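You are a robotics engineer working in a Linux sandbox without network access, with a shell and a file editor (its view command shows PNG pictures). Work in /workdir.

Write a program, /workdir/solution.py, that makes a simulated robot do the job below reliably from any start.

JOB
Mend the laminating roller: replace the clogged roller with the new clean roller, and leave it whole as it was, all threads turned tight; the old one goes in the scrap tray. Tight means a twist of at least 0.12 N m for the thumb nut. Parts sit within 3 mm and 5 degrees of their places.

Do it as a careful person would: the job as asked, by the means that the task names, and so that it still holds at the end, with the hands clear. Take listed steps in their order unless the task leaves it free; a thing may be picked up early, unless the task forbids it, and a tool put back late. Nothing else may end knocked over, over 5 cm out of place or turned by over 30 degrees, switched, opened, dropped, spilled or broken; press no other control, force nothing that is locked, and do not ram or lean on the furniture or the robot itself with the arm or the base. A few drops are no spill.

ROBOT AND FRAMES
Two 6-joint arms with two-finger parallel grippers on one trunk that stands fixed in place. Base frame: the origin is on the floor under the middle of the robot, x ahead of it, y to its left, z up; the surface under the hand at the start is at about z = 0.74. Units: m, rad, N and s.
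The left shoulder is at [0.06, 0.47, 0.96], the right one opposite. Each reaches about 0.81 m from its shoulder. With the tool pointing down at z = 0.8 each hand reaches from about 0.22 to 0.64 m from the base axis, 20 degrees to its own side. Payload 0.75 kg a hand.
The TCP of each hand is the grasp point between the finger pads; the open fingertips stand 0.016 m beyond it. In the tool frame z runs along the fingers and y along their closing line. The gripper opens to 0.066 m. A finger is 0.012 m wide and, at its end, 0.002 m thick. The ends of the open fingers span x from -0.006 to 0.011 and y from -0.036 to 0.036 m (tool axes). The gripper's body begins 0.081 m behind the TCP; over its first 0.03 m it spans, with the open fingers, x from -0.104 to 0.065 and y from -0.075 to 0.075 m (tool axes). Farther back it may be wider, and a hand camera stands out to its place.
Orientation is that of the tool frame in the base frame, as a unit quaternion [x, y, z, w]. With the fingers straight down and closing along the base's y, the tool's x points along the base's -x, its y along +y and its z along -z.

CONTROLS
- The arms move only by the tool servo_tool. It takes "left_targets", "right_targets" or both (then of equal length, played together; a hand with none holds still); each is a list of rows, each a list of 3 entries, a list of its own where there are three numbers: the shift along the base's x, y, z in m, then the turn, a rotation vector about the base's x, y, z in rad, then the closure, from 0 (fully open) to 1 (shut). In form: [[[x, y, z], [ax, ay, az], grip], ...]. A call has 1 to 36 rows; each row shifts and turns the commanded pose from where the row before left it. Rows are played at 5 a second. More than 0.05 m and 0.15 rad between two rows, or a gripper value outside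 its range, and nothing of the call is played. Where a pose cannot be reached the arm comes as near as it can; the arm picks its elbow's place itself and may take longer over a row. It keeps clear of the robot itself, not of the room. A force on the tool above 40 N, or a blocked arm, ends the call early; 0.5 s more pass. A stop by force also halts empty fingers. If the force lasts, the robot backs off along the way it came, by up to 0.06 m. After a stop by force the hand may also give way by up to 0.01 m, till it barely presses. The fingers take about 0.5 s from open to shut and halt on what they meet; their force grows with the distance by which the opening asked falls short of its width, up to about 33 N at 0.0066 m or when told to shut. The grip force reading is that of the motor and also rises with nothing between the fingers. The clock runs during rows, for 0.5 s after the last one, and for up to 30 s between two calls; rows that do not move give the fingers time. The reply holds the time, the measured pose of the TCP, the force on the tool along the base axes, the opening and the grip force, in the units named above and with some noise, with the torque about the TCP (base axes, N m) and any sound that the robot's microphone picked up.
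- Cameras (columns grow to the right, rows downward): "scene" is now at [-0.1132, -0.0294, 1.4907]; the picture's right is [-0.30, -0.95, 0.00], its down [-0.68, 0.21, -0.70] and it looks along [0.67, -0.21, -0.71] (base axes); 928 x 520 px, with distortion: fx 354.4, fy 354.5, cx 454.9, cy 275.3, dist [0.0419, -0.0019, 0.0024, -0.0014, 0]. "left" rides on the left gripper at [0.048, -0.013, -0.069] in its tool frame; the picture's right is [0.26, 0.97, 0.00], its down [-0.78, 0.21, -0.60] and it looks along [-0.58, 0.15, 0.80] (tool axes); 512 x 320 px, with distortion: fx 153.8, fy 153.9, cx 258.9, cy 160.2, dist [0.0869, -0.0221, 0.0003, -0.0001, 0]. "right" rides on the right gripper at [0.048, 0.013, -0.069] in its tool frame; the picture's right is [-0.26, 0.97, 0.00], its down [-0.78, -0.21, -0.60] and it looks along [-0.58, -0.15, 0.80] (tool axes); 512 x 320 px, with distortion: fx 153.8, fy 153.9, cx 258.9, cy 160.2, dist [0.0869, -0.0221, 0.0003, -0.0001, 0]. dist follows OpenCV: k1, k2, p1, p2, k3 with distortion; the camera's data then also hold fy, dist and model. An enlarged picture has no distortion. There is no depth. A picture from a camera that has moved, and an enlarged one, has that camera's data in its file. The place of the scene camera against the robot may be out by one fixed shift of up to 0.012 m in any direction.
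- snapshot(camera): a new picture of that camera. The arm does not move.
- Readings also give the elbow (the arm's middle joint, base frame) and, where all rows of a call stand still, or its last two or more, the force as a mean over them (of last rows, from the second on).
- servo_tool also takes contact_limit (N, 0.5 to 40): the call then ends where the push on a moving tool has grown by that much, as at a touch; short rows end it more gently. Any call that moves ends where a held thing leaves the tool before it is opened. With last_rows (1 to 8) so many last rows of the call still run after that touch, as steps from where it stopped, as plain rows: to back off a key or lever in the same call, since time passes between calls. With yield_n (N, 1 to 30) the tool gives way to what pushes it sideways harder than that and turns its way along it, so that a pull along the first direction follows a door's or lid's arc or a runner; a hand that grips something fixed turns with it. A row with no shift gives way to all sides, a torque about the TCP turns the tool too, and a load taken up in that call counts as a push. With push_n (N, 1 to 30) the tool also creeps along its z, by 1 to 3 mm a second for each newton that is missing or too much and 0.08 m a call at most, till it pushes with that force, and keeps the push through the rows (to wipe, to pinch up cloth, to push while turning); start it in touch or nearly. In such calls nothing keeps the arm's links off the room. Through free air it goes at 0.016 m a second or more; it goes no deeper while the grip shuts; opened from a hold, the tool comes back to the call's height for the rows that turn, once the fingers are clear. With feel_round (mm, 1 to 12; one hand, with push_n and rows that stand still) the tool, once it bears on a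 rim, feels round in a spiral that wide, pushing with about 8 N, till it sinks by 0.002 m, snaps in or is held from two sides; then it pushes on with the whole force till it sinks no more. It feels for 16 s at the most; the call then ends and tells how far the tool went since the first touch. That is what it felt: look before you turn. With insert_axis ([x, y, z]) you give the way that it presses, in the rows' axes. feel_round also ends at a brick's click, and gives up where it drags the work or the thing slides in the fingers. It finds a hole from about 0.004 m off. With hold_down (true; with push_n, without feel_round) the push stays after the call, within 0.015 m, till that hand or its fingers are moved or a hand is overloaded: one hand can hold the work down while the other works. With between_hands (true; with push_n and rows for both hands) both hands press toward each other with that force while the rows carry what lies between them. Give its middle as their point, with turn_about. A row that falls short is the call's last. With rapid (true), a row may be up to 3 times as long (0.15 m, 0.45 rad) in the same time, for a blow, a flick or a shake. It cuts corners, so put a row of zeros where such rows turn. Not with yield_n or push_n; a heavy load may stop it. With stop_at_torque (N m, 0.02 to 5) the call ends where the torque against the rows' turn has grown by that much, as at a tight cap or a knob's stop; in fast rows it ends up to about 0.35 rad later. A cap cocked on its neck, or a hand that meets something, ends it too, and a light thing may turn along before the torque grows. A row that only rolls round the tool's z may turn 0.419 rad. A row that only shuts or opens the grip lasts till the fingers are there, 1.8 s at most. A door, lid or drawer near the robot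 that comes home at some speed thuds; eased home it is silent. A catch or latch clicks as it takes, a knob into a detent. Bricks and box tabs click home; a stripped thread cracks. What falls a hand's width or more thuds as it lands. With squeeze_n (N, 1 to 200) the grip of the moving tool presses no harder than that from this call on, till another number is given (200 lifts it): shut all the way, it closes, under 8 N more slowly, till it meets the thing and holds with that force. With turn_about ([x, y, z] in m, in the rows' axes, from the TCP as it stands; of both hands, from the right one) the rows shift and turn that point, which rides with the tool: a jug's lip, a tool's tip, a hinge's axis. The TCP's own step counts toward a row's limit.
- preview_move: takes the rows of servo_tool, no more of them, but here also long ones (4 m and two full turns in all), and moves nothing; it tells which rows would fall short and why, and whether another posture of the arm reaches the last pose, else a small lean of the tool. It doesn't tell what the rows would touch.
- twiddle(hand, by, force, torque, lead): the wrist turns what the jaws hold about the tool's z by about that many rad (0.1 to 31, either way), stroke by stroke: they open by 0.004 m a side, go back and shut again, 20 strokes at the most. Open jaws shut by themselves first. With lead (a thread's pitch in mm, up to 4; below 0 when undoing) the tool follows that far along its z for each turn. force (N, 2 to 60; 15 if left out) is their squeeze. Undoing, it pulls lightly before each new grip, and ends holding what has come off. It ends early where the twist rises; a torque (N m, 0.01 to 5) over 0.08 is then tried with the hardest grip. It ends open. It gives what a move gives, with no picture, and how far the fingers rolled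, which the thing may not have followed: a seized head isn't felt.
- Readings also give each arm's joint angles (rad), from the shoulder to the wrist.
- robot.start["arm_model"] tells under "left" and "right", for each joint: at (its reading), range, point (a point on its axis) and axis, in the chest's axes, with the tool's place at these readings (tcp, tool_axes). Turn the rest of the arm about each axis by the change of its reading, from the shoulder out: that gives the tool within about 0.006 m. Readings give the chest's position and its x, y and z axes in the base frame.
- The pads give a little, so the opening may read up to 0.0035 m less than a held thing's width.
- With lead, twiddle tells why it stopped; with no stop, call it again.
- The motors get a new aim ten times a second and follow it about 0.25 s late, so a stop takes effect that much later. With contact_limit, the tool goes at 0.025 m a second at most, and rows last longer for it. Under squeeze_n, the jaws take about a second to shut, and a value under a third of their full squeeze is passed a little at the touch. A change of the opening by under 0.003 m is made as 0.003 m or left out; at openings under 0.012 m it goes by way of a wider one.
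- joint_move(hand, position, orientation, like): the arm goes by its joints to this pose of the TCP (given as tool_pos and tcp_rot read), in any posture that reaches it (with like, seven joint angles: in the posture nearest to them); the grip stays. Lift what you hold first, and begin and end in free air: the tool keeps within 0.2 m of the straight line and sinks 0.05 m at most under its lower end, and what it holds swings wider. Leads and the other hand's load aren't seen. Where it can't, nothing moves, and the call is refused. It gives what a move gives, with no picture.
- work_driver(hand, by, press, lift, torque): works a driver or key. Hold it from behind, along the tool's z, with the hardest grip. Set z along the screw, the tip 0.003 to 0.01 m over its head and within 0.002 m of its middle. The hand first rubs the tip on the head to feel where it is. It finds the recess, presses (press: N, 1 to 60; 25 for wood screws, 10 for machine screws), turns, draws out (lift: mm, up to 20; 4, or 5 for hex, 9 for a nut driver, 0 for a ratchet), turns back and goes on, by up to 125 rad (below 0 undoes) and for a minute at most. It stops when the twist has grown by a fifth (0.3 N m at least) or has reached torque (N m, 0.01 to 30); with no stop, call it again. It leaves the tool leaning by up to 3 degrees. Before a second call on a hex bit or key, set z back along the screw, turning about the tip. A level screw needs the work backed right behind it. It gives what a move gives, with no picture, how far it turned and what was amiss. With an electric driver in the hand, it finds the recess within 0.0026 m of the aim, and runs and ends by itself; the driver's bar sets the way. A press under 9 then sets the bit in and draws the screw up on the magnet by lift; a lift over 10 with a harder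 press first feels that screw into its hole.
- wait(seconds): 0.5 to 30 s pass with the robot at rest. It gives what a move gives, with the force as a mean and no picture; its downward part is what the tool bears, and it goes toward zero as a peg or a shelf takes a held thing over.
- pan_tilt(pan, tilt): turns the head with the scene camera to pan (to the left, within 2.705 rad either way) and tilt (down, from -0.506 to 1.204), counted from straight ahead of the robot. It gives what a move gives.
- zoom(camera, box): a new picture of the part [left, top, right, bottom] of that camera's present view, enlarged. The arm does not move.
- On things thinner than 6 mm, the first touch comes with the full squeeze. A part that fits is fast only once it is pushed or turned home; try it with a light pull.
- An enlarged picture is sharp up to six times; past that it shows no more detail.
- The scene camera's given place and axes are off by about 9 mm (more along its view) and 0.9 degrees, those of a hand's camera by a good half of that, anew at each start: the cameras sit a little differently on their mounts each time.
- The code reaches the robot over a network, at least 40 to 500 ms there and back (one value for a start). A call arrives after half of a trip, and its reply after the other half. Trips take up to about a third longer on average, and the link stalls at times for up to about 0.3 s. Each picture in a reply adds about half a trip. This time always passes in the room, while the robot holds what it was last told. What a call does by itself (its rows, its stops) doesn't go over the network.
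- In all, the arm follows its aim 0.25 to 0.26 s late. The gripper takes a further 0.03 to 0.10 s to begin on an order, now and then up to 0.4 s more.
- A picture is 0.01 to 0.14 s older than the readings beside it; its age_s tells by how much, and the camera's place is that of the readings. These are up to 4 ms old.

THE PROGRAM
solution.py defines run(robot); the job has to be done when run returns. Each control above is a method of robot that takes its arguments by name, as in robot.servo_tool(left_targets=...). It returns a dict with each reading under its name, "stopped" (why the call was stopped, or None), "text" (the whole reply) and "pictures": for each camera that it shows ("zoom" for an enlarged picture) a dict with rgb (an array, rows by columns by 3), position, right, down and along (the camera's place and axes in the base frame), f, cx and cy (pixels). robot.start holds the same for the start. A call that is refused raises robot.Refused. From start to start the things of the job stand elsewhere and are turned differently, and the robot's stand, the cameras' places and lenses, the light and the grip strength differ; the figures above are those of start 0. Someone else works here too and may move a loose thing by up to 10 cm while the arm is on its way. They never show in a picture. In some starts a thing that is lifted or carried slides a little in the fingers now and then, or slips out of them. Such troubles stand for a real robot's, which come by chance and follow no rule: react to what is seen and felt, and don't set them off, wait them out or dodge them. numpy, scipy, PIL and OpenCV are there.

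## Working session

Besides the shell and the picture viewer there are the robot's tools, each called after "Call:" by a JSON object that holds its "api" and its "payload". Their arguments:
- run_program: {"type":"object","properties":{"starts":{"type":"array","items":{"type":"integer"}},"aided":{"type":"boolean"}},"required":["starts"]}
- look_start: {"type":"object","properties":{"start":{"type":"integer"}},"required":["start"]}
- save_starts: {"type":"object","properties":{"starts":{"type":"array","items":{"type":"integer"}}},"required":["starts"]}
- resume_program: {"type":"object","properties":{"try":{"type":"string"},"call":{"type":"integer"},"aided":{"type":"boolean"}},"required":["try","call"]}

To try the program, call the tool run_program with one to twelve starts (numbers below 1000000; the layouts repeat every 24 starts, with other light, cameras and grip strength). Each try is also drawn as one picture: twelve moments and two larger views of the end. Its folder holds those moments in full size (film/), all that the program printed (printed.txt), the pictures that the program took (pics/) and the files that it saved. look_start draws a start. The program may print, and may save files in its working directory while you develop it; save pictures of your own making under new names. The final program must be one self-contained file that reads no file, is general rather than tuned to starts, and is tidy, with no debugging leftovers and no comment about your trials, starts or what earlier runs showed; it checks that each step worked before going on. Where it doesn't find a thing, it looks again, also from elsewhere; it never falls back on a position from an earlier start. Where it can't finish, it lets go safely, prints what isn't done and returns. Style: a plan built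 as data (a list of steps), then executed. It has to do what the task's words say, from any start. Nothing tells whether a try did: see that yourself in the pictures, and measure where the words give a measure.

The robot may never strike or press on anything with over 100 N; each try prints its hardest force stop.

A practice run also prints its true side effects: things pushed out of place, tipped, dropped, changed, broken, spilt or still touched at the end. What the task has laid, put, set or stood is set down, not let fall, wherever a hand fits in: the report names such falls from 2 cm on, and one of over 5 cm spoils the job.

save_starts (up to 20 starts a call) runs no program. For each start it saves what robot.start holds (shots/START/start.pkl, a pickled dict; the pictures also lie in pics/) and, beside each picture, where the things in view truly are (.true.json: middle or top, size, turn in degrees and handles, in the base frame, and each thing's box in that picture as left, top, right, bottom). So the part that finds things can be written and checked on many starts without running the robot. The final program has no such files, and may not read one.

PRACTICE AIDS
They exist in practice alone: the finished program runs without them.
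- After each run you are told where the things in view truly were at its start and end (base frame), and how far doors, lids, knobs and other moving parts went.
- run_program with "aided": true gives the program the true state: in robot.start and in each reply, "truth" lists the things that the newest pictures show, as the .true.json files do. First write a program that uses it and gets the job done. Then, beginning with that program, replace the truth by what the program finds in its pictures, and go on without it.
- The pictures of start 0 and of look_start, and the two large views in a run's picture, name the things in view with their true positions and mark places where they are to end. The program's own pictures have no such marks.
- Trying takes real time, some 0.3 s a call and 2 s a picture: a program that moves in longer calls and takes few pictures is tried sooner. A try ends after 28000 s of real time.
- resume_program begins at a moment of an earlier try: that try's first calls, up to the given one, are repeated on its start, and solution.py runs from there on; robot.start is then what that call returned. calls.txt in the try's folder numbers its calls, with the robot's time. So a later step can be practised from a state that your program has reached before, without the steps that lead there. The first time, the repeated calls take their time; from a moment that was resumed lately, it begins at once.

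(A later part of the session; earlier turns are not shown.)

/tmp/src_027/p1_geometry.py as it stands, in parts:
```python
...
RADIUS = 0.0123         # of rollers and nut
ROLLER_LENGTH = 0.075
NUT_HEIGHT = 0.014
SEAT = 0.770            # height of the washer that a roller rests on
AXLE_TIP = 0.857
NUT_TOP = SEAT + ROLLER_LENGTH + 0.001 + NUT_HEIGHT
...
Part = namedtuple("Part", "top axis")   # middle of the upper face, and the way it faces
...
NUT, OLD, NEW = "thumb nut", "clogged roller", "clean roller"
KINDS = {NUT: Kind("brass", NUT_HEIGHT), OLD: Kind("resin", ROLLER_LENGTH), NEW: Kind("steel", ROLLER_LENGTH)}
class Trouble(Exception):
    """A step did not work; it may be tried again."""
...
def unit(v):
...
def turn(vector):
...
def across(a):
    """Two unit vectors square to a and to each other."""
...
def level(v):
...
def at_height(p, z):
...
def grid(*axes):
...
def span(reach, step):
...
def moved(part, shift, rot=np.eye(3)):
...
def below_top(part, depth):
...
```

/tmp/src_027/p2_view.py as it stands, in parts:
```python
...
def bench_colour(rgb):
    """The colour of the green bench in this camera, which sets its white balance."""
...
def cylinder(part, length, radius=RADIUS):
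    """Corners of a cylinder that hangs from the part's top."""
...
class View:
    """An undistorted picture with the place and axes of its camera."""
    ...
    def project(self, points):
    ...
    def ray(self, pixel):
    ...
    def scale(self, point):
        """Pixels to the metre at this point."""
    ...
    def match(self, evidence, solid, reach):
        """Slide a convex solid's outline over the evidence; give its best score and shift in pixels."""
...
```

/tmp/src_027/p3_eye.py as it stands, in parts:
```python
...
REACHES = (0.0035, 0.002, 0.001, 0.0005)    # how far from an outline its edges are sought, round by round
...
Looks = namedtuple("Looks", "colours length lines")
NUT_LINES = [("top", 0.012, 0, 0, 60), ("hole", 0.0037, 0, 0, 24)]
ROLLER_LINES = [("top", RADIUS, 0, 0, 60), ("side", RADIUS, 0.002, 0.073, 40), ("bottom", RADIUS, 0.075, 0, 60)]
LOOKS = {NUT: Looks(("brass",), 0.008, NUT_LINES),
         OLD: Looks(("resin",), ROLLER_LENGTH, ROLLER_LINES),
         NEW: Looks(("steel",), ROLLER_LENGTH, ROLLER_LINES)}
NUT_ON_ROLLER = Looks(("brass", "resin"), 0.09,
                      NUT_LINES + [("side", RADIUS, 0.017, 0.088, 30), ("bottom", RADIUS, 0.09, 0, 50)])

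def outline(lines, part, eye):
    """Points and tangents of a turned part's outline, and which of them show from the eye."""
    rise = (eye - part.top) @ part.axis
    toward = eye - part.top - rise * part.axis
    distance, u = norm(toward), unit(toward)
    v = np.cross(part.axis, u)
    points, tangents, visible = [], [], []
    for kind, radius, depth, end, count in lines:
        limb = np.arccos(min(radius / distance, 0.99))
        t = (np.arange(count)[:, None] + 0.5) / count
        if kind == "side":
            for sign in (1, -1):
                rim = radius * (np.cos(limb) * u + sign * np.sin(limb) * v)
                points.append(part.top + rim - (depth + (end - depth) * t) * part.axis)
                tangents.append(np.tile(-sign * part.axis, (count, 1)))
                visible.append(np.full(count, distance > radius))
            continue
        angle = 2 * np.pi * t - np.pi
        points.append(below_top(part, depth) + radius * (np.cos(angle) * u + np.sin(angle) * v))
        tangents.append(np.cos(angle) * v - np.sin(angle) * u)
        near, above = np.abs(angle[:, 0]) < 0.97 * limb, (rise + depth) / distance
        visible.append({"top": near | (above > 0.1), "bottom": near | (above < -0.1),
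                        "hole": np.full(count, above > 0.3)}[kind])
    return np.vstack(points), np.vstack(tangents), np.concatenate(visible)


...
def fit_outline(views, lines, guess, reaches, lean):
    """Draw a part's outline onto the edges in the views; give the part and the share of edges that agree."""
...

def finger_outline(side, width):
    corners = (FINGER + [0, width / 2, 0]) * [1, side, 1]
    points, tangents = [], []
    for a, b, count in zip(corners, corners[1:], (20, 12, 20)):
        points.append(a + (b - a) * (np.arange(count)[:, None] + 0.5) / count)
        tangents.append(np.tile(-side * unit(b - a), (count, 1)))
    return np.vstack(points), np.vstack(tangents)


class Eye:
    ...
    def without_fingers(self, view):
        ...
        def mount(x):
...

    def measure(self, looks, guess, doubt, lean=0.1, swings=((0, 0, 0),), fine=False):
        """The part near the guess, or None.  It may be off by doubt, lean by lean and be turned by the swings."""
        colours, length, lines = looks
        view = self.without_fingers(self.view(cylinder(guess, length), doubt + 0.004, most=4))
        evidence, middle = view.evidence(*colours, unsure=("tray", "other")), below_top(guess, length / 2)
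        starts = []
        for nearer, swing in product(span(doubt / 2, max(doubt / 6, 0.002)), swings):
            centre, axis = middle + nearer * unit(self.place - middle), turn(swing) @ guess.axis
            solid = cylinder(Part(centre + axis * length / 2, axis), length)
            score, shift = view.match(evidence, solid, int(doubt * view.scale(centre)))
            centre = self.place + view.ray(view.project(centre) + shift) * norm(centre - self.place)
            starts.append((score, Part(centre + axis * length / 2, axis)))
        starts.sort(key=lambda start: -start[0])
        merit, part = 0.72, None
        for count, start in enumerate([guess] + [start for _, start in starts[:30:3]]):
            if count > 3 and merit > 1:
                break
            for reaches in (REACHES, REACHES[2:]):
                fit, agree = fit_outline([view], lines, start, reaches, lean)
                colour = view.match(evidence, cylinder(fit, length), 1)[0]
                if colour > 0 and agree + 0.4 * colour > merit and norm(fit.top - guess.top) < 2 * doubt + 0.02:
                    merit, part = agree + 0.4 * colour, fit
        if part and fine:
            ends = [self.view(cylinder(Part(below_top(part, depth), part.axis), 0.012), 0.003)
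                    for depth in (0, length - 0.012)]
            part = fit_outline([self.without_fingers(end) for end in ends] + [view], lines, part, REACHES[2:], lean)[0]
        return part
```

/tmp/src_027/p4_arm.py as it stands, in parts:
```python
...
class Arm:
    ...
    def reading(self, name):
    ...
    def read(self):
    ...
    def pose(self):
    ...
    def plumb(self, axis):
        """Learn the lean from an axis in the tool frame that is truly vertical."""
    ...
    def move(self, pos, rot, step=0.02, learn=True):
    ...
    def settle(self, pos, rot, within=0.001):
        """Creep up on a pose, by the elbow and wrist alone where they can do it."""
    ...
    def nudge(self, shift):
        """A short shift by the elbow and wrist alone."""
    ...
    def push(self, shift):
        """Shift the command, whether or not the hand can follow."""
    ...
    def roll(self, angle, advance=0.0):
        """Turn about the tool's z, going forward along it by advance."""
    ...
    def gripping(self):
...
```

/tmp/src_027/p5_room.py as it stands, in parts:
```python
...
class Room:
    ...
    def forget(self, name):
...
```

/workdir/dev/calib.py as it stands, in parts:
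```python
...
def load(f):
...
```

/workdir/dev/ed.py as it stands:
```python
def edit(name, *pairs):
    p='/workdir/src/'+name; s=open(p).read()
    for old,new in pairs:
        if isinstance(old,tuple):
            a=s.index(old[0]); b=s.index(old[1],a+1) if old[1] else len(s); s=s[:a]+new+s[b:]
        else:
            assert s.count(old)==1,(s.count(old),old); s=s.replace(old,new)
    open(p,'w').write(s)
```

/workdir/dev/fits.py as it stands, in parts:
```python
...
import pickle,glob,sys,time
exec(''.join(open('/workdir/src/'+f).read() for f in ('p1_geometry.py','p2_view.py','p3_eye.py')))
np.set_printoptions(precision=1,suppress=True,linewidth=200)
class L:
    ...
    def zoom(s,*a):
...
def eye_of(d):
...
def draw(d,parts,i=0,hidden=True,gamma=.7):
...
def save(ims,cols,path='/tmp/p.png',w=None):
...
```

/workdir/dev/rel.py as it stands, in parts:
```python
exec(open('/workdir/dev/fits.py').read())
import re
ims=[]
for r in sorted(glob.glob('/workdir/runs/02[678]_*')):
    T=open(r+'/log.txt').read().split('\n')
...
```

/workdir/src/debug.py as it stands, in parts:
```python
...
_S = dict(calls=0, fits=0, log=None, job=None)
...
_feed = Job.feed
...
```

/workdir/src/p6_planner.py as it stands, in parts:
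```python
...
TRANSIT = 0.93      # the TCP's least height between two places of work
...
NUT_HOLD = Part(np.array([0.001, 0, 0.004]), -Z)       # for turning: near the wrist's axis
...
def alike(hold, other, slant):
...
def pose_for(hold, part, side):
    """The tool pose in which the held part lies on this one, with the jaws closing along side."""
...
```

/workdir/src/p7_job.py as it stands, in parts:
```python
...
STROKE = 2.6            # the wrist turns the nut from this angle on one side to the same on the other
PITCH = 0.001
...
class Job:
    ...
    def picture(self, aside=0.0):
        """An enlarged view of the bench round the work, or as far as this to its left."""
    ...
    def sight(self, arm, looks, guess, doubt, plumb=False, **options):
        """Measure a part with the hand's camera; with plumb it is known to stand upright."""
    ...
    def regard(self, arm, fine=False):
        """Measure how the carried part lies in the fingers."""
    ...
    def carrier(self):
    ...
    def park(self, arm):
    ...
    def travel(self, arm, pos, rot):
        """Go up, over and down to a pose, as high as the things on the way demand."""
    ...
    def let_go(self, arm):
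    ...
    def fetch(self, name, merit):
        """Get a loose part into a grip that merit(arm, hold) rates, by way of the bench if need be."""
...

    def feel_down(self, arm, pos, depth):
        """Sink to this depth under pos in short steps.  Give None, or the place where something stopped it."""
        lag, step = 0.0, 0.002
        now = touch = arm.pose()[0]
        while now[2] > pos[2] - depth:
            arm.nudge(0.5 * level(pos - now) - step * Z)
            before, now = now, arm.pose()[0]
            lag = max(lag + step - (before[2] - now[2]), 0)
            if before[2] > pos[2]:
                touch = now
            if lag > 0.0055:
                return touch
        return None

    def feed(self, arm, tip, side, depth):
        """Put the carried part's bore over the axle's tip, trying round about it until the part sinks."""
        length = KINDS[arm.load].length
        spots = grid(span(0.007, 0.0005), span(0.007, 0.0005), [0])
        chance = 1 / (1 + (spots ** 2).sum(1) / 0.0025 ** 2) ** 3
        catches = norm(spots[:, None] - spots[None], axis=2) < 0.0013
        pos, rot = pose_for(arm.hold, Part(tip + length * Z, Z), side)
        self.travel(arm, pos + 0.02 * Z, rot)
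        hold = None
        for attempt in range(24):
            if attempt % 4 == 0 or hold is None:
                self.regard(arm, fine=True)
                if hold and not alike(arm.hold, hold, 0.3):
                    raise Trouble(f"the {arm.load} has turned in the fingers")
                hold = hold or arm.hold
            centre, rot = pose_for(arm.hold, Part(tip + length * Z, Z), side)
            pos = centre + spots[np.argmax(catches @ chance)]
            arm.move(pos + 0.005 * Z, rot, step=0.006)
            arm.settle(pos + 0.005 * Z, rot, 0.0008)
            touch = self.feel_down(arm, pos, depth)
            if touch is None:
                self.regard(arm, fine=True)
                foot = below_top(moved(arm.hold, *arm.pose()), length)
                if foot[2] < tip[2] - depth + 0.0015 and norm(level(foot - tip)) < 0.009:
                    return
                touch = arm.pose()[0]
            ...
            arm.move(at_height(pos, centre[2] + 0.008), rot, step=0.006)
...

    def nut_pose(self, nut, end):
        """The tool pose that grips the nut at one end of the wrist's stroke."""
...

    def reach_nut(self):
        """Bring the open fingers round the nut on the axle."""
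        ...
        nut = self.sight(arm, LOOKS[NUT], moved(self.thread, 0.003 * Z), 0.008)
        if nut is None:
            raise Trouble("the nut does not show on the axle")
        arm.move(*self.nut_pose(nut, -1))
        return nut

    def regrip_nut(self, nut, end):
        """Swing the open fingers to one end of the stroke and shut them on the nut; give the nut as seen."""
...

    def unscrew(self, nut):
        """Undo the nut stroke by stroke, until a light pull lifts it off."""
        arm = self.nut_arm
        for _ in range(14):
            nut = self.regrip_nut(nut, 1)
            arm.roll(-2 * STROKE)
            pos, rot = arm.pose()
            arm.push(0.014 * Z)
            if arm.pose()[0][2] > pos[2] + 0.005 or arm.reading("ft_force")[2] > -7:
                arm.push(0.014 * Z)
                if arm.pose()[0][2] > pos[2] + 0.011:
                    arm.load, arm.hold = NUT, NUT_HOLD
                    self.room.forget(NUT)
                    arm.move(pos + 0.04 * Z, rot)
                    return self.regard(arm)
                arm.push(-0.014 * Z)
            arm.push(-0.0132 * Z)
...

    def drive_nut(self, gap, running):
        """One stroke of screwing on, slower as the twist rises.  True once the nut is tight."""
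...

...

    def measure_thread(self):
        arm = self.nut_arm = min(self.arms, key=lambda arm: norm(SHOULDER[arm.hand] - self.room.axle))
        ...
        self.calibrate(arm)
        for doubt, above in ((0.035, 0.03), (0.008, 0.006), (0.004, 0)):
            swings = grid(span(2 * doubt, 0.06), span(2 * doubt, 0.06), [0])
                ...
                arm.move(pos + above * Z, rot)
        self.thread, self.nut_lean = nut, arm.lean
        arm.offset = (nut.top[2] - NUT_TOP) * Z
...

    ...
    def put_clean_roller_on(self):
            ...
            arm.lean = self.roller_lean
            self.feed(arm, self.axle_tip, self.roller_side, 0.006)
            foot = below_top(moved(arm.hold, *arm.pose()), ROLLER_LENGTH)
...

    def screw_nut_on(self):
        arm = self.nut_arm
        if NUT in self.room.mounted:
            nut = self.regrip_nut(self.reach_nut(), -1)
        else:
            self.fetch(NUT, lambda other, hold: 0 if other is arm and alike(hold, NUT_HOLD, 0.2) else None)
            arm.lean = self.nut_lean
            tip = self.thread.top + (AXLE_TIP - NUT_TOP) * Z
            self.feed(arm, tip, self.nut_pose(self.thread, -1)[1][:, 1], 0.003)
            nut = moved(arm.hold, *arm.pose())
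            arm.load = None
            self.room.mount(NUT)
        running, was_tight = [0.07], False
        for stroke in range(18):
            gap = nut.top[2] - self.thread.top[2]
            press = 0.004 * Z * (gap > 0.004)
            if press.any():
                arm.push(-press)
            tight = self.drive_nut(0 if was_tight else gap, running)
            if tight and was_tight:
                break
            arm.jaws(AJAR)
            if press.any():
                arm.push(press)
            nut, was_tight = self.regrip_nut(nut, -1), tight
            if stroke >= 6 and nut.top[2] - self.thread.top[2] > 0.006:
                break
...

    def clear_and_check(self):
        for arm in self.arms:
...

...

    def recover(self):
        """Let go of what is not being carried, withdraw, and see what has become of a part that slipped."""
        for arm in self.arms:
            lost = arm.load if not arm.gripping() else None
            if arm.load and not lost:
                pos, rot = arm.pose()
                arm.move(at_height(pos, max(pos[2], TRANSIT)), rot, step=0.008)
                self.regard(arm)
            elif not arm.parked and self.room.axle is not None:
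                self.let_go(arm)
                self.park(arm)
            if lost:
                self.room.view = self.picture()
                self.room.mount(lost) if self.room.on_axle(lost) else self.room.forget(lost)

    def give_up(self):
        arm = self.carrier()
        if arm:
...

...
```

View /tmp/p.png

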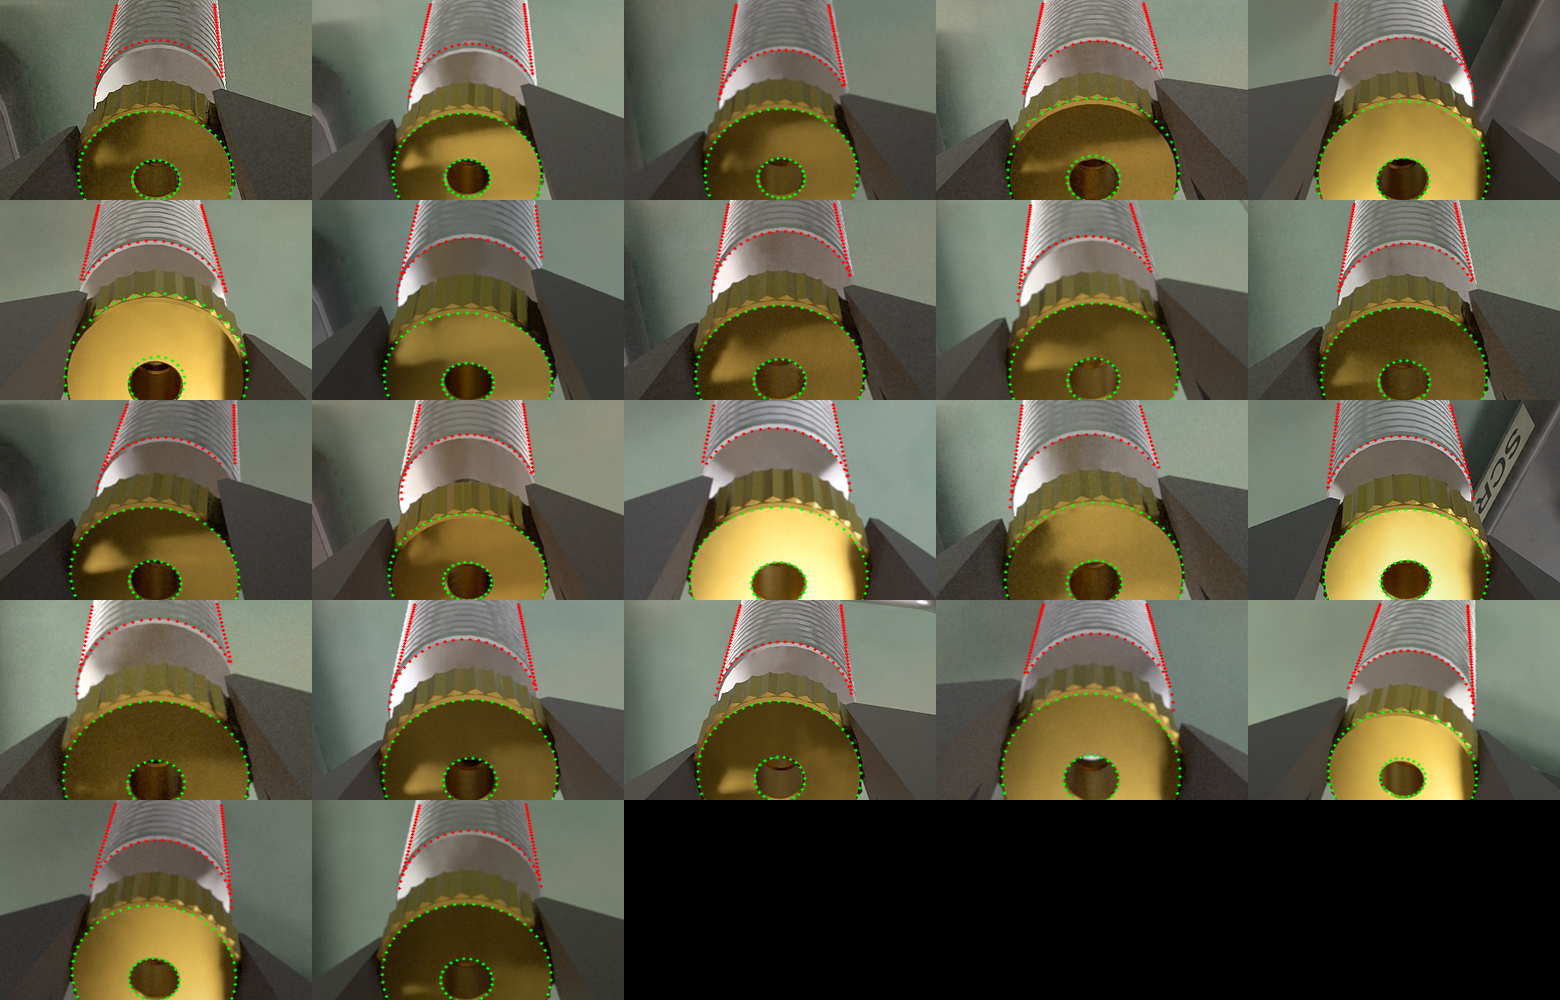

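```bash
cd /workdir; cat > dev/gap.py <<'E'
import glob,re,sys
for r in sorted(glob.glob('/workdir/runs/'+sys.argv[1]+'_*')):
    T=open(r+'/log.txt').read()
    if '#### step 6' not in T: continue
    def zs(t): return [float(x) for x in re.findall(r'< sight \[\s*\S+\s+\S+\s+(\S+?)\s*\]',t)]
    a=zs(T[:T.index('#### step 2')])[-1]
    off=[z-a for z in zs(T[T.index('#### step 2'):T.index('#### step 3')])]
    on=[z-a for z in zs(T[T.index('#### step 6'):]) if z>800]
    print(r[-11:],' '.join('%.1f'%z for z in off),'|',' '.join('%.1f'%z for z in on))
E
python dev/gap.py '02[678]'
```

```text
026_start48 -2.5 -2.8 -2.8 -1.9 -1.2 0.0 0.4 1.6 3.7 | 3.5 1.0 0.1 -0.9 -1.9 -2.5 -3.2 -3.7
026_start56 0.0 -0.9 0.0 0.9 1.7 2.6 3.5 4.4 5.2 | 4.7 3.6 2.3 2.2 1.1 0.1 -0.5 -0.8
026_start63 -1.1 -0.5 0.0 1.5 1.9 3.1 4.0 4.8 4.2 2.9 | 3.1 2.3 1.5 0.8 -0.3 -0.9 -1.9 -2.4 -3.3
026_start66 -0.7 -1.1 -1.8 1.8 2.7 3.5 4.3 4.8 5.2 | 2.4 1.8 1.0 0.0 -0.9 0.9 0.1 0.0
027_start50 -1.2 -2.1 -0.5 -0.3 0.7 2.0 2.8 3.4 2.7 | 3.4 2.7 1.8 0.8 -1.1 -1.8 -2.9 -3.0
027_start52 -1.3 -1.8 -0.4 0.6 0.6 1.9 3.6 3.3 4.8 | 4.3 1.5 1.0 -0.1 -0.8 -1.7 -2.6 -2.5
027_start54 0.1 -0.9 1.0 2.1 3.6 4.0 4.7 5.7 6.3 | 4.2 3.6 2.7 2.2 1.0 0.2 -0.6 -0.6
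027_start55 -1.6 -0.8 0.0 0.2 1.6 2.1 3.4 4.6 5.0 5.5 4.9 4.8 4.9 4.5 | 2.6 2.4 1.5 0.7 -0.1 -1.1 -1.8 -2.5 -2.8
027_start57 -0.9 -2.1 0.0 -0.4 0.6 0.8 3.5 3.9 3.7 | 3.3 2.5 1.5 0.7 -0.1 -1.2 -1.9 -2.3
027_start58 -1.3 -2.5 -1.7 1.1 2.3 2.6 2.8 4.4 4.1 | 5.4 2.4 1.5 0.8 -0.3 -0.5 -1.8 -2.5 -2.8
027_start64 -0.1 0.4 1.9 3.4 3.5 4.3 5.9 6.4 7.5 | 4.2 3.2 2.4 1.6 0.8 0.1 -0.7 -1.1
027_start67 -0.8 -2.0 -1.2 -0.5 0.3 1.2 1.9 4.5 3.8 | 3.5 2.3 1.6 0.6 1.0 -0.9 -1.7 -2.0
027_start68 -1.5 0.4 0.6 0.9 1.8 2.4 4.2 4.1 5.9 6.2 | 3.8 2.7 2.0 1.2 0.4 -0.5 -1.0 -1.8
027_start70 -1.5 -2.1 -0.4 0.5 1.2 2.5 3.1 3.9 4.9 | 3.9 2.9 1.2 0.7 -0.3 -1.3 -2.1 -2.1
028_start75 -2.6 -0.2 0.0 1.8 1.8 2.4 3.4 4.3 4.6 | 2.5 1.8 0.8 0.0 -0.9 -1.8 -2.6 -2.5
028_start77 -1.2 -1.8 -1.0 1.8 2.1 3.4 4.7 4.9 6.2 | 3.5 4.9 1.5 0.8 0.1 1.0 0.1 -2.3
028_start81 0.6 -0.3 1.0 1.5 1.3 4.2 4.5 4.7 6.1 | 3.6 2.8 2.0 1.3 0.3 -0.7 -1.3 -1.2
028_start83 -0.2 -0.3 0.8 1.0 1.4 0.3 1.7 1.9 2.8 | 
028_start84 -1.1 -0.7 -0.4 -0.3 1.9 2.6 3.5 3.7 5.0 | 4.4 2.1 1.5 0.3 -0.5 -1.5 -2.2 -2.6
028_start85 8.9 8.4 9.9 10.5 11.7 11.9 12.6 13.9 15.0 | 
028_start86 -2.4 -0.5 0.3 0.6 1.3 2.7 3.8 4.3 5.5 | 3.8 2.0 1.1 0.8 -0.6 -1.2 -2.5 -2.6
028_start93 -1.7 -0.2 0.6 1.4 2.2 3.3 4.3 4.9 5.8 | 
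028_start95 0.5 0.9 2.1 2.8 3.8 4.5 6.0 5.9 7.2 | 3.4 3.1 2.2 1.3 0.3 -0.3 -1.3 -1.7
```

```bash
cd /workdir; python - <<'E'
exec(open('/workdir/dev/ed.py').read())
edit('p7_job.py',
(('    def feed(','    def nut_pose('),'''    def feed(self, arm, tip, side, depth, is_on):
        """Put the carried part's bore over the axle's tip, trying round about it until is_on()."""
        above = Part(tip + KINDS[arm.load].length * Z, Z)
        spots = grid(span(0.007, 0.0005), span(0.007, 0.0005), [0])
        chance = 1 / (1 + (spots ** 2).sum(1) / 0.0025 ** 2) ** 3
        catches = norm(spots[:, None] - spots[None], axis=2) < 0.0013
        pos, rot = pose_for(arm.hold, above, side)
        self.travel(arm, pos + 0.02 * Z, rot)
        self.regard(arm, fine=True)
        first = arm.hold
        for _ in range(20):
            centre, rot = pose_for(arm.hold, above, side)
            pos = centre + spots[np.argmax(catches @ chance)]
            arm.move(pos + 0.005 * Z, rot, step=0.006)
            arm.settle(pos + 0.005 * Z, rot, 0.0008)
            touch = self.feel_down(arm, pos, depth)
            if is_on():
                return
            chance *= 1 - 0.8 * np.exp(-(norm(level(centre + spots - touch), axis=1) / 0.0015) ** 4)
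            arm.move(at_height(pos, max(centre[2], touch[2]) + 0.008), rot, step=0.006)
            self.regard(arm, fine=True)
            if not alike(arm.hold, first, 0.25):
                raise Trouble(f"the {arm.load} has turned in the fingers")
        raise Trouble(f"the {arm.load} does not go on the axle")

    def roller_is_on(self):
        """Whether the carried roller's foot has sunk past the axle's tip."""
        arm, tip = self.roller_arm, self.axle_tip

        def foot():
            return below_top(moved(arm.hold, *arm.pose()), ROLLER_LENGTH)

        if foot()[2] > tip[2] - 0.0055:
            return False
        self.regard(arm, fine=True)
        return foot()[2] < tip[2] - 0.0045 and norm(level(foot() - tip)) < 0.009

    def nut_is_fast(self):
        """Pull lightly at the gripped nut.  True if its thread holds it; else it has been lifted clear."""
        arm = self.nut_arm
        start = arm.pose()[0][2]
        for pulls, rise in ((1, 0.005), (2, 0.011)):
            arm.push(0.014 * Z)
            if arm.pose()[0][2] < start + rise and arm.reading("ft_force")[2] < -7:
                arm.push((0.0008 - 0.014 * pulls) * Z)
                return True
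        return False

    def nut_catches(self):
        """Give the carried nut one stroke and try whether it has caught its thread."""
        arm = self.nut_arm
        arm.roll(2 * STROKE, advance=PITCH)
        arm.push(0.004 * Z)
        if self.nut_is_fast():
            return True
        arm.roll(-2 * STROKE)
        return False

'''),
(('    def feel_down(','    def feed('),'''    def feel_down(self, arm, pos, depth):
        """Sink in short steps until something stops it, or to this depth under pos; give the place of the touch."""
        lag, step = 0.0, 0.002
        now = touch = arm.pose()[0]
        while now[2] > pos[2] - depth and lag < 0.0055:
            arm.nudge(0.5 * level(pos - now) - step * Z)
            before, now = now, arm.pose()[0]
            lag = max(lag + step - (before[2] - now[2]), 0)
            if before[2] > pos[2] - 0.002:
                touch = now
        return touch

'''),
('''        if nut is None:
            raise Trouble("the nut does not show on the axle")
''','''        if nut is None:
            self.room.forget(NUT)
            raise Trouble("the nut does not show on the axle")
'''),
(('    def unscrew(','    def drive_nut('),'''    def unscrew(self, nut):
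        """Undo the nut stroke by stroke, until a light pull lifts it off."""
        arm = self.nut_arm
        for _ in range(14):
            nut = self.regrip_nut(nut, 1)
            arm.roll(-2 * STROKE)
            pos, rot = arm.pose()
            if not self.nut_is_fast():
                arm.load, arm.hold = NUT, NUT_HOLD
                self.room.forget(NUT)
                arm.move(pos + 0.04 * Z, rot)
                self.regard(arm)
                return
        raise Trouble("the nut does not come off")

'''),
(('        for doubt, above in ((0.035','        self.thread, self.nut_lean'),'''        for doubt, above in ((0.04, 0.03), (0.008, 0.006), (0.004, 0)):
            nut = self.sight(arm, LOOKS[NUT], nut, doubt)
            if nut is None:
                raise Trouble("the hand's camera does not show the nut")
            if above:
                self.plumb_by_roller(arm, nut)
                nut = Part(nut.top, Z)
                pos, rot = self.nut_pose(nut, -1)
                arm.move(pos + above * Z, rot)
'''),
('''    def measure_thread(self):''','''    def plumb_by_roller(self, arm, nut):
        """Learn how the hand leans from the upright roller under the nut."""
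        pos, rot = arm.pose()
        guess = moved(nut, -rot.T @ pos, rot.T)
        seen = arm.eye.measure(NUT_ON_ROLLER, guess, 0.002, swings=grid(span(0.06, 0.03), span(0.06, 0.03), [0]))
        if seen and norm(seen.top - guess.top) < 0.003:
            arm.plumb(seen.axis)

    def measure_thread(self):'''),
('self.feed(arm, self.axle_tip, self.roller_side, 0.006)','self.feed(arm, self.axle_tip, self.roller_side, 0.006, self.roller_is_on)'),
(('    def screw_nut_on(','    def clear_and_check('),'''    def screw_nut_on(self):
        arm = self.nut_arm
        if NUT in self.room.mounted:
            nut = self.reach_nut()
        else:
            self.fetch(NUT, lambda other, hold: 0 if other is arm and alike(hold, NUT_HOLD, 0.2) else None)
            arm.lean = self.nut_lean
            tip = self.thread.top + (AXLE_TIP - NUT_TOP) * Z
            self.feed(arm, tip, self.nut_pose(self.thread, -1)[1][:, 1], 0.011, self.nut_catches)
            nut = moved(arm.hold, *arm.pose())
            self.room.mount(NUT)
        running, was_tight = [0.07], False
        for stroke in range(18):
            nut = self.regrip_nut(nut, -1)
            gap = nut.top[2] - self.thread.top[2]
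            tight = self.drive_nut(0 if was_tight else gap, running)
            if tight and was_tight and gap < 0.0035:
                self.let_go(arm)
                return
            if tight and was_tight or stroke > 6 and gap > 0.003:
                break
            was_tight = tight
        self.unscrew(nut)
        raise Trouble("the nut did not run down its thread")

'''),
(('    def recover(','    def give_up('),'''    def recover(self):
        """Let go of what is not being carried, withdraw, and see whether a part that was lost is on the axle."""
        for arm in self.arms:
            if arm.load and arm.gripping():
                pos, rot = arm.pose()
                arm.move(at_height(pos, max(pos[2], TRANSIT)), rot, step=0.008)
                self.regard(arm)
            elif not arm.parked and self.room.axle is not None:
                self.let_go(arm)
                self.park(arm)
        lost = set(KINDS) - set(self.room.parts)
        if lost and self.room.axle is not None and not self.carrier():
            self.room.view = self.picture()
            for name in filter(self.room.on_axle, lost):
                self.room.mount(name)

'''),
)
E
grep -n "feel_down\|_feed\|def _fe" src/debug.py
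```

```text
56:_wrap('feel_down', lambda s, a, r: ('aim', a[1]*1000, 'touch', None if r is None else (r-a[1])*1000, 'end', (a[0].pose()[0]-a[1])*1000))
59:_fd = Job.feel_down
61:Job.feel_down = _f
62:_feed = Job.feed
63:def _fe(self, arm, tip, side, depth):
64:    _S['hops'] = 0; _feed(self, arm, tip, side, depth)
```

```bash
cd /workdir; python - <<'E'
exec(open('/workdir/dev/ed.py').read())
edit('p7_job.py',
('if foot()[2] > tip[2] - 0.0055:','if foot()[2] > tip[2] - 0.005:'),
(('        for doubt, above in ((0.04','        self.thread, self.nut_lean'),'''        for doubt, above in ((0.04, 0.03), (0.008, 0.006), (0.004, 0)):
            nut = self.sight_seated_nut(arm, nut, doubt)
            if above:
                pos, rot = self.nut_pose(nut, -1)
                arm.move(pos + above * Z, rot)
'''),
(('    def plumb_by_roller(','    def measure_thread('),'''    def sight_seated_nut(self, arm, guess, doubt):
        """Measure the nut, and learn how the hand leans from the upright roller under it."""
        nut = self.sight(arm, LOOKS[NUT], guess, doubt)
        if nut is None:
            raise Trouble("the hand's camera does not show the nut")
        whole = self.sight(arm, NUT_ON_ROLLER, nut, 0.002, swings=grid(span(0.06, 0.03), span(0.06, 0.03), [0]))
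        if whole and norm(whole.top - nut.top) < 0.003:
            pos, rot = arm.pose()
            arm.plumb(rot.T @ whole.axis)
            nut = moved(moved(whole, -rot.T @ pos, rot.T), *arm.pose())
        return Part(nut.top, Z)

'''),
('''            if tight and was_tight or stroke > 6 and gap > 0.003:''','''            if (tight and was_tight) or (stroke > 7 and gap > 0.0035):'''))
edit('debug.py',
('def _fe(self, arm, tip, side, depth):\n    _S[\'hops\'] = 0; _feed(self, arm, tip, side, depth)','def _fe(self, arm, tip, *a):\n    _S[\'hops\'] = 0; _feed(self, arm, tip, *a)'))
E
./build.sh None None
cat > dev/seated.py <<'E'
exec(open('/workdir/dev/fits.py').read())
for r in sorted(glob.glob('/workdir/runs/02[678]_*')):
    out=[]
    for f in sorted(glob.glob(r+'/fit00[1-5].pkl')):
        d=pickle.load(open(f,'rb'))
        if len(d['colours'])<2: continue
        t=time.time(); e=eye_of(d); nut=e.measure(LOOKS[NUT],Part(*d['guess']),.04 if d['doubt']>.02 else d['doubt'])
        w=nut and e.measure(NUT_ON_ROLLER,nut,.002,swings=grid(span(0.06, 0.03), span(0.06, 0.03), [0]))
        old=d['r'] and Part(*d['r'])
        out.append('None' if not nut else 'w None' if not w else 'n-w %.1f w-old %s/%s'%(1000*norm(nut.top-w.top),old and '%.1f'%(1000*norm(old.top-w.top)),old and '%.1f'%(57.3*norm(old.axis-w.axis))))
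    print(r[-11:],' | '.join(out),flush=True)
E
time python dev/seated.py
```

```text
026_start48 n-w 0.1 w-old 0.0/0.0 | n-w 0.6 w-old 0.1/0.0 | n-w 2.0 w-old 1.1/0.4
026_start56 n-w 0.3 w-old 0.0/0.0 | n-w 0.9 w-old 0.0/0.0 | n-w 0.1 w-old 0.0/0.0
026_start57 n-w 0.6 w-old 0.0/0.0 | n-w 0.3 w-old 0.0/0.0 | n-w 0.4 w-old 0.0/0.0
026_start63 n-w 0.7 w-old 0.0/0.0 | n-w 0.7 w-old 0.0/0.0 | n-w 1.5 w-old 0.1/0.0
026_start66 n-w 0.9 w-old 0.0/0.0 | n-w 0.5 w-old 0.0/0.0 | n-w 0.7 w-old 0.2/0.1
026_start68 n-w 0.5 w-old 0.1/0.0 | n-w 0.8 w-old 0.0/0.0 | n-w 0.9 w-old 2.0/0.8
027_start50 n-w 0.5 w-old 0.1/0.0 | n-w 0.6 w-old 0.0/0.0 | n-w 1.3 w-old 0.2/0.1
027_start52 n-w 0.2 w-old 0.0/0.0 | n-w 2.0 w-old 0.0/0.0 | n-w 0.6 w-old 0.7/0.3
027_start54 n-w 0.4 w-old 0.0/0.0 | n-w 0.5 w-old 0.2/0.1 | n-w 0.4 w-old 0.1/0.0
027_start55 n-w 0.5 w-old 0.0/0.0 | n-w 0.5 w-old 0.0/0.0 | n-w 0.1 w-old 2.1/0.8
027_start57 n-w 0.8 w-old 0.0/0.0 | n-w 0.4 w-old 0.0/0.0 | n-w 0.5 w-old 0.1/0.1
027_start58 n-w 0.1 w-old 0.1/0.0 | n-w 0.3 w-old 0.0/0.0 | n-w 0.4 w-old 0.1/0.0
027_start64 n-w 0.3 w-old 0.0/0.0 | n-w 0.7 w-old 0.2/0.1 | n-w 0.3 w-old 0.1/0.0
027_start67 n-w 0.5 w-old 0.0/0.0 | n-w 0.3 w-old 0.1/0.0 | n-w 0.2 w-old 0.0/0.0
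027_start68 n-w 0.3 w-old 0.0/0.0 | n-w 0.8 w-old 0.0/0.0 | n-w 0.7 w-old 0.0/0.0
027_start70 n-w 0.3 w-old 0.1/0.0 | n-w 0.5 w-old 0.0/0.0 | n-w 1.1 w-old 0.8/0.3
028_start75 n-w 0.4 w-old 0.1/0.0 | n-w 0.9 w-old 0.1/0.0 | n-w 0.0 w-old 2.9/1.0
028_start77 n-w 1.1 w-old 0.0/0.0 | n-w 0.5 w-old 0.0/0.0 | n-w 0.4 w-old 0.0/0.0
028_start81 n-w 0.1 w-old 0.0/0.0 | n-w 0.4 w-old 0.0/0.0 | n-w 0.2 w-old 0.1/0.0
028_start83 n-w 0.3 w-old 0.0/0.0 | n-w 0.3 w-old 0.1/0.1 | n-w 0.2 w-old 0.0/0.0
028_start84 n-w 0.1 w-old 0.0/0.0 | n-w 0.8 w-old 0.0/0.0 | n-w 1.2 w-old 0.0/0.0
028_start85 n-w 0.3 w-old None/None | n-w 0.3 w-old None/None | n-w 0.3 w-old 14.1/4.7 | None | n-w 4.7 w-old 9.3/2.8
028_start86 n-w 0.3 w-old 0.0/0.0 | n-w 0.8 w-old 0.0/0.0 | n-w 1.9 w-old 0.2/0.1
028_start89 n-w 0.2 w-old 0.1/0.0 | n-w 1.0 w-old 0.0/0.0 | n-w 0.3 w-old 0.0/0.0
028_start93 n-w 0.1 w-old 1.3/0.4 | n-w 1.4 w-old 0.0/0.0 | n-w 0.2 w-old 1.5/0.6
028_start95 n-w 0.6 w-old 0.0/0.0 | n-w 0.4 w-old 0.0/0.0 | n-w 0.3 w-old 0.0/0.0
real	0m44.118s
user	0m43.235s
sys	0m0.964s
```

```bash
cd /workdir; python - <<'E'
exec(open('/workdir/dev/ed.py').read())
edit('p3_eye.py',
(('NUT_LINES = [','ROLLER_LINES'),'''NUT_LINES = [("top", 0.012, 0, 0, 60), ("hole", 0.0037, 0, 0, 24)]
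'''),
('''

def outline(lines''','''WHOLE_NUT = Looks(("brass",), NUT_HEAD, NUT_LINES + [
    ("side", RADIUS, 0.001, 0.007, 8), ("bottom", 0.012, NUT_HEAD, 0, 60), ("side", 0.006, 0.009, 0.013, 6),
    ("bottom", 0.006, NUT_HEIGHT, 0, 40), ("bore", 0.0037, NUT_HEIGHT, 0, 30)])
# The ways in which the nut can rest: upright, on head and boss, on its rim, and upside down.
NUT_RESTS = (0, np.pi / 4, np.pi / 2, np.pi)


def outline(lines'''),
('LOOKS = {NUT: Looks(("brass",), 0.008, NUT_LINES),','LOOKS = {NUT: Looks(("brass",), NUT_HEAD, NUT_LINES),'),
('''                        "hole": np.full(count, above > 0.3)}[kind])
    return np.vstack(points), np.vstack(tangents), np.concatenate(visible)
''','''                        "hole": np.full(count, above > 0.3), "bore": np.full(count, above < -0.3)}[kind])
    points, tangents, visible = np.vstack(points), np.vstack(tangents), np.concatenate(visible)
    if lines is WHOLE_NUT.lines and rise > -NUT_HEAD:       # the head may hide the boss
        under = np.maximum((part.top - points) @ part.axis - NUT_HEAD, 0)[:, None]
        crossings = points + (eye - points) * under / (under + NUT_HEAD + rise)
        visible &= (under[:, 0] < 1e-6) | (norm(crossings - below_top(part, NUT_HEAD), axis=1) > RADIUS)
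    return points, tangents, visible
'''),
('''def finger_outline(''','''def best_fit(view, looks, guess, doubt, lean, swings):
    """Seek a part by its colour, then by its outline; give the merit of the best fit, and the fit or None."""
    colours, length, lines = looks
    evidence, middle = view.evidence(*colours, unsure=("tray", "other")), below_top(guess, length / 2)
    starts = []
    for nearer, swing in product(span(doubt / 2, max(doubt / 6, 0.002)), swings):
        centre, axis = middle + nearer * unit(view.place - middle), turn(swing) @ guess.axis
        solid = cylinder(Part(centre + axis * length / 2, axis), length)
        score, shift = view.match(evidence, solid, int(doubt * view.scale(centre)))
        centre = view.place + view.ray(view.project(centre) + shift) * norm(centre - view.place)
        starts.append((score, Part(centre + axis * length / 2, axis)))
    starts.sort(key=lambda start: -start[0])
    merit, part = 0.72, None
    for count, start in enumerate([guess] + [start for _, start in starts[:30:3]]):
        if count > 3 and merit > 1:
            break
        for reaches in (REACHES, REACHES[2:]):
            fit, agree = fit_outline([view], lines, start, reaches, lean)
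            colour = view.match(evidence, cylinder(fit, length), 1)[0]
            if colour > 0 and agree + 0.4 * colour > merit and norm(fit.top - guess.top) < 2 * doubt + 0.02:
                merit, part = agree + 0.4 * colour, fit
    return merit, part


def finger_outline('''),
(('    def measure(',None),'''    def measure(self, looks, guess, doubt, lean=0.1, swings=((0, 0, 0),), fine=False):
        """The part near the guess, or None.  It may be off by doubt, lean by lean and be turned by the swings."""
        view = self.without_fingers(self.view(cylinder(guess, looks.length), doubt + 0.004, most=4))
        _, part = best_fit(view, looks, guess, doubt, lean, swings)
        if part and fine:
            ends = [self.without_fingers(self.view(cylinder(Part(below_top(part, depth), part.axis), 0.012), 0.003))
                    for depth in (0, looks.length - 0.012)]
            part, _ = fit_outline(ends + [view], looks.lines, part, REACHES[2:], lean)
        return part

    def nut_at_rest(self, middle, up, doubt):
        """The nut near this middle in whichever way it rests on the bench, or None."""
        view = self.without_fingers(self.view(middle, doubt + 0.016, most=4))
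        found, fits = best_fit(view, WHOLE_NUT, Part(middle + 0.004 * up, up), doubt, 0.05, [(0, 0, 0)]), []
        return found

'''))
edit('p1_geometry.py',('NUT_HEIGHT = 0.014\n','NUT_HEIGHT = 0.014\nNUT_HEAD = 0.008        # the knurled part; a narrower boss is under it\n'))
E
cat > dev/rest.py <<'E'
exec(open('/workdir/dev/fits.py').read())
import json
def load(f):
    j=json.load(open(f[:-4]+'.json')); j['rgb']=cv2.imread(f)[:,:,::-1].copy()
    return View(j,np.array(j['position']),np.array([j['right'],j['down'],j['along']]),bench_colour(j['rgb']))
def rests(view,middle,up,doubt):
    ev=view.evidence('brass',unsure=('tray','other')); u,v=across(up); out=[]
    for tilt in NUT_RESTS:
        starts=[]
        for yaw in np.arange(24)*np.pi/12 if 0<tilt<3 else [0]:
            axis=np.cos(tilt)*up+np.sin(tilt)*(np.cos(yaw)*u+np.sin(yaw)*v)
            part=Part(middle+axis*NUT_HEIGHT/2,axis)
            solid=np.vstack([cylinder(part,NUT_HEAD),cylinder(part,NUT_HEIGHT,.004)])
            score,shift=view.match(ev,solid,int(doubt*view.scale(middle)))
            c=view.place+view.ray(view.project(middle)+shift)*norm(middle-view.place)
            starts.append((score,moved(part,c-middle)))
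        starts.sort(key=lambda s:-s[0]); best=(0,None,0,0)
        for sc,st in starts[:4]:
          for nearer in (-.008,0,.008):
            fit,agree=fit_outline([view],WHOLE_NUT.lines,moved(st,nearer*unit(view.place-middle)),REACHES[1:],.1)
            col=view.match(ev,np.vstack([cylinder(fit,NUT_HEAD),cylinder(fit,NUT_HEIGHT,.004)]),1)[0]
            if agree+.4*col>best[0] and abs(np.arccos(fit.axis@up)-tilt)<.25: best=(agree+.4*col,fit,agree,col)
        out.append(best)
    return out
def show(view,fit):
    im=(255*(view.rgb/255.)**.7).astype(np.uint8).copy()
    P,_,ok=outline(WHOLE_NUT.lines,fit,view.place)
    for p in view.project(P[ok]): cv2.circle(im,(int(p[0]*16),int(p[1]*16)),10,(0,255,0),-1,cv2.LINE_AA,4)
    c=view.project(below_top(fit,.007)); r=.02*view.scale(fit.top)
    return cv2.resize(cv2.getRectSubPix(im,(int(2*r),int(2*r)),tuple(map(float,c))),(250,250))
if __name__=='__main__':
  ims=[]
  for r,p in (('029_start89',[.42,.062,.747]),('030_start93',[.499,.074,.752]),('031_start83',[.409,.002,.747])):
    for f in sorted(glob.glob(f'/workdir/runs/{r}/pics/*zoom.png'))[-2:]:
        t=time.time(); v=load(f); o=rests(v,np.array(p),Z,.025); print(r,['%.2f(%.2f)'%(b[0],b[2]) for b in o],'%.1fs'%(time.time()-t))
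        b=max(o,key=lambda b:b[0]); print('   ',below_top(b[1],.007)*1000,b[1].axis*57.3); ims.append(show(v,b[1]))
  save(ims,6)
E
python dev/rest.py
```

```text
029_start89 ['1.14(0.78)', '0.91(0.54)', '0.67(0.38)', '0.89(0.52)'] 1.3s
    [426.5  50.4 746.1] [-6.5  6.4 56.6]
029_start89 ['1.13(0.77)', '0.78(0.45)', '0.73(0.43)', '0.87(0.53)'] 1.3s
    [427.   45.1 745.1] [-0.5  7.3 56.8]
030_start93 ['0.58(0.37)', '0.73(0.44)', '0.94(0.59)', '0.66(0.45)'] 1.3s
    [488.1  71.4 753.3] [ 29.7 -48.9   3.8]
030_start93 ['0.51(0.31)', '0.73(0.46)', '0.91(0.56)', '0.59(0.39)'] 1.3s
    [485.9  75.8 752. ] [ 30.2 -48.7   2.3]
031_start83 ['1.24(0.88)', '1.04(0.68)', '0.76(0.47)', '1.17(0.81)'] 1.3s
    [400.9   2.2 739.9] [-4.3 -5.6 56.9]
031_start83 ['1.27(0.91)', '1.08(0.72)', '0.76(0.48)', '1.27(0.91)'] 1.2s
    [395.2   5.5 740. ] [-2.7  1.5 57.2]
```

View /tmp/p.png

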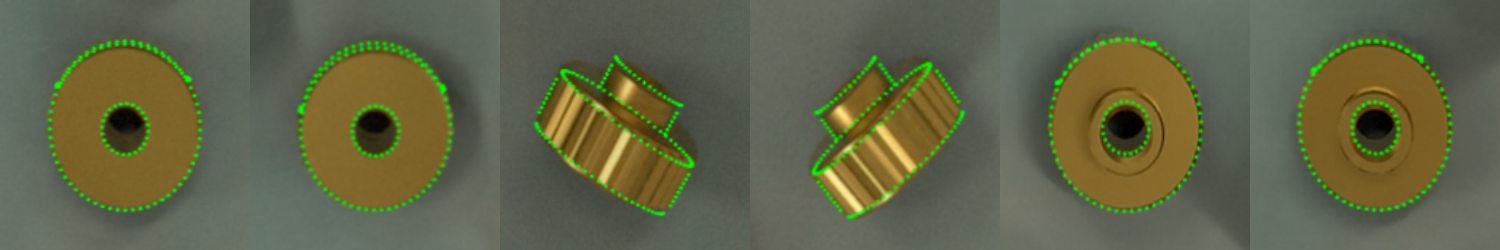

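```bash
cd /workdir; cat > dev/rest2.py <<'E'
__name__='x'
exec(open('/workdir/dev/rest.py').read())
for r in sorted(glob.glob('/workdir/runs/02[678]_*')):
    for f in sorted(glob.glob(r+'/fit*.pkl')):
        d=pickle.load(open(f,'rb'))
        if d['colours']!=('brass',) or d['doubt']!=.025 or not d['r']: continue
        _,v=draw(d,[]); g=Part(*d['guess']); o=rests(v,below_top(g,.007),g.axis,.025)
        old=Part(*d['r'])
        print(r[-11:],['%.2f'%b[0] for b in o],'diff %.2f'%(o[0][0]-o[3][0]),(o[0][1].top-old.top)*1000)
E
python dev/rest2.py
```

```text
026_start48 ['1.26', '1.03', '0.85', '1.00'] diff 0.26 [-0.   0.   0.2]
026_start56 ['1.24', '0.96', '0.79', '0.93'] diff 0.31 [-0.2 -0.1  0.5]
026_start63 ['1.22', '0.99', '0.82', '0.92'] diff 0.30 [-0.4 -0.1  0.8]
026_start66 ['1.27', '0.99', '0.83', '0.92'] diff 0.35 [-0.7 -0.1  2.5]
027_start50 ['1.11', '0.94', '0.80', '0.89'] diff 0.22 [-0.2  0.1  0.8]
027_start50 ['1.13', '0.94', '0.79', '0.87'] diff 0.26 [-0.2  0.   0.6]
027_start52 ['1.18', '0.94', '0.78', '0.91'] diff 0.27 [-0.1  0.   0.4]
027_start54 ['1.25', '0.96', '0.85', '0.92'] diff 0.34 [-0.1 -0.   0.3]
027_start55 ['1.22', '1.03', '0.80', '0.93'] diff 0.30 [-0.1 -0.   0.3]
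027_start57 ['1.16', '0.98', '0.78', '0.86'] diff 0.30 [-0.2  0.   0.5]
027_start58 ['1.25', '1.00', '0.83', '0.98'] diff 0.28 [-0.2 -0.1  0.6]
027_start64 ['1.18', '0.94', '0.85', '0.88'] diff 0.30 [-0.  -0.   0.2]
027_start64 ['1.20', '0.95', '0.82', '0.85'] diff 0.35 [-0.1 -0.1  0.4]
027_start67 ['1.25', '1.00', '0.82', '0.94'] diff 0.31 [-0.  -0.   0.1]
027_start68 ['1.20', '0.95', '0.73', '0.95'] diff 0.25 [-0.1  0.   0.4]
027_start70 ['1.24', '0.97', '0.77', '0.94'] diff 0.29 [ 0. -0.  0.]
028_start75 ['1.21', '0.98', '0.76', '0.90'] diff 0.31 [-0.1  0.   0.4]
028_start77 ['1.19', '0.99', '0.88', '0.98'] diff 0.21 [-0.2 -0.1  0.7]
028_start81 ['1.26', '0.97', '0.78', '0.95'] diff 0.32 [-0.4  0.   1.9]
028_start83 ['1.16', '0.99', '0.80', '0.90'] diff 0.27 [-0.3 -0.1  1.2]
028_start84 ['1.15', '0.96', '0.80', '0.94'] diff 0.21 [-0.1 -0.   0.4]
028_start85 ['1.17', '1.02', '0.76', '0.96'] diff 0.21 [-0.2 -0.1  0.6]
028_start86 ['1.17', '0.95', '0.77', '0.92'] diff 0.25 [-0.1  0.   0.4]
028_start93 ['1.18', '0.97', '0.80', '0.89'] diff 0.29 [-0.2  0.   0.6]
028_start95 ['1.17', '0.97', '0.74', '0.87'] diff 0.30 [-0.1 -0.   0.5]
```

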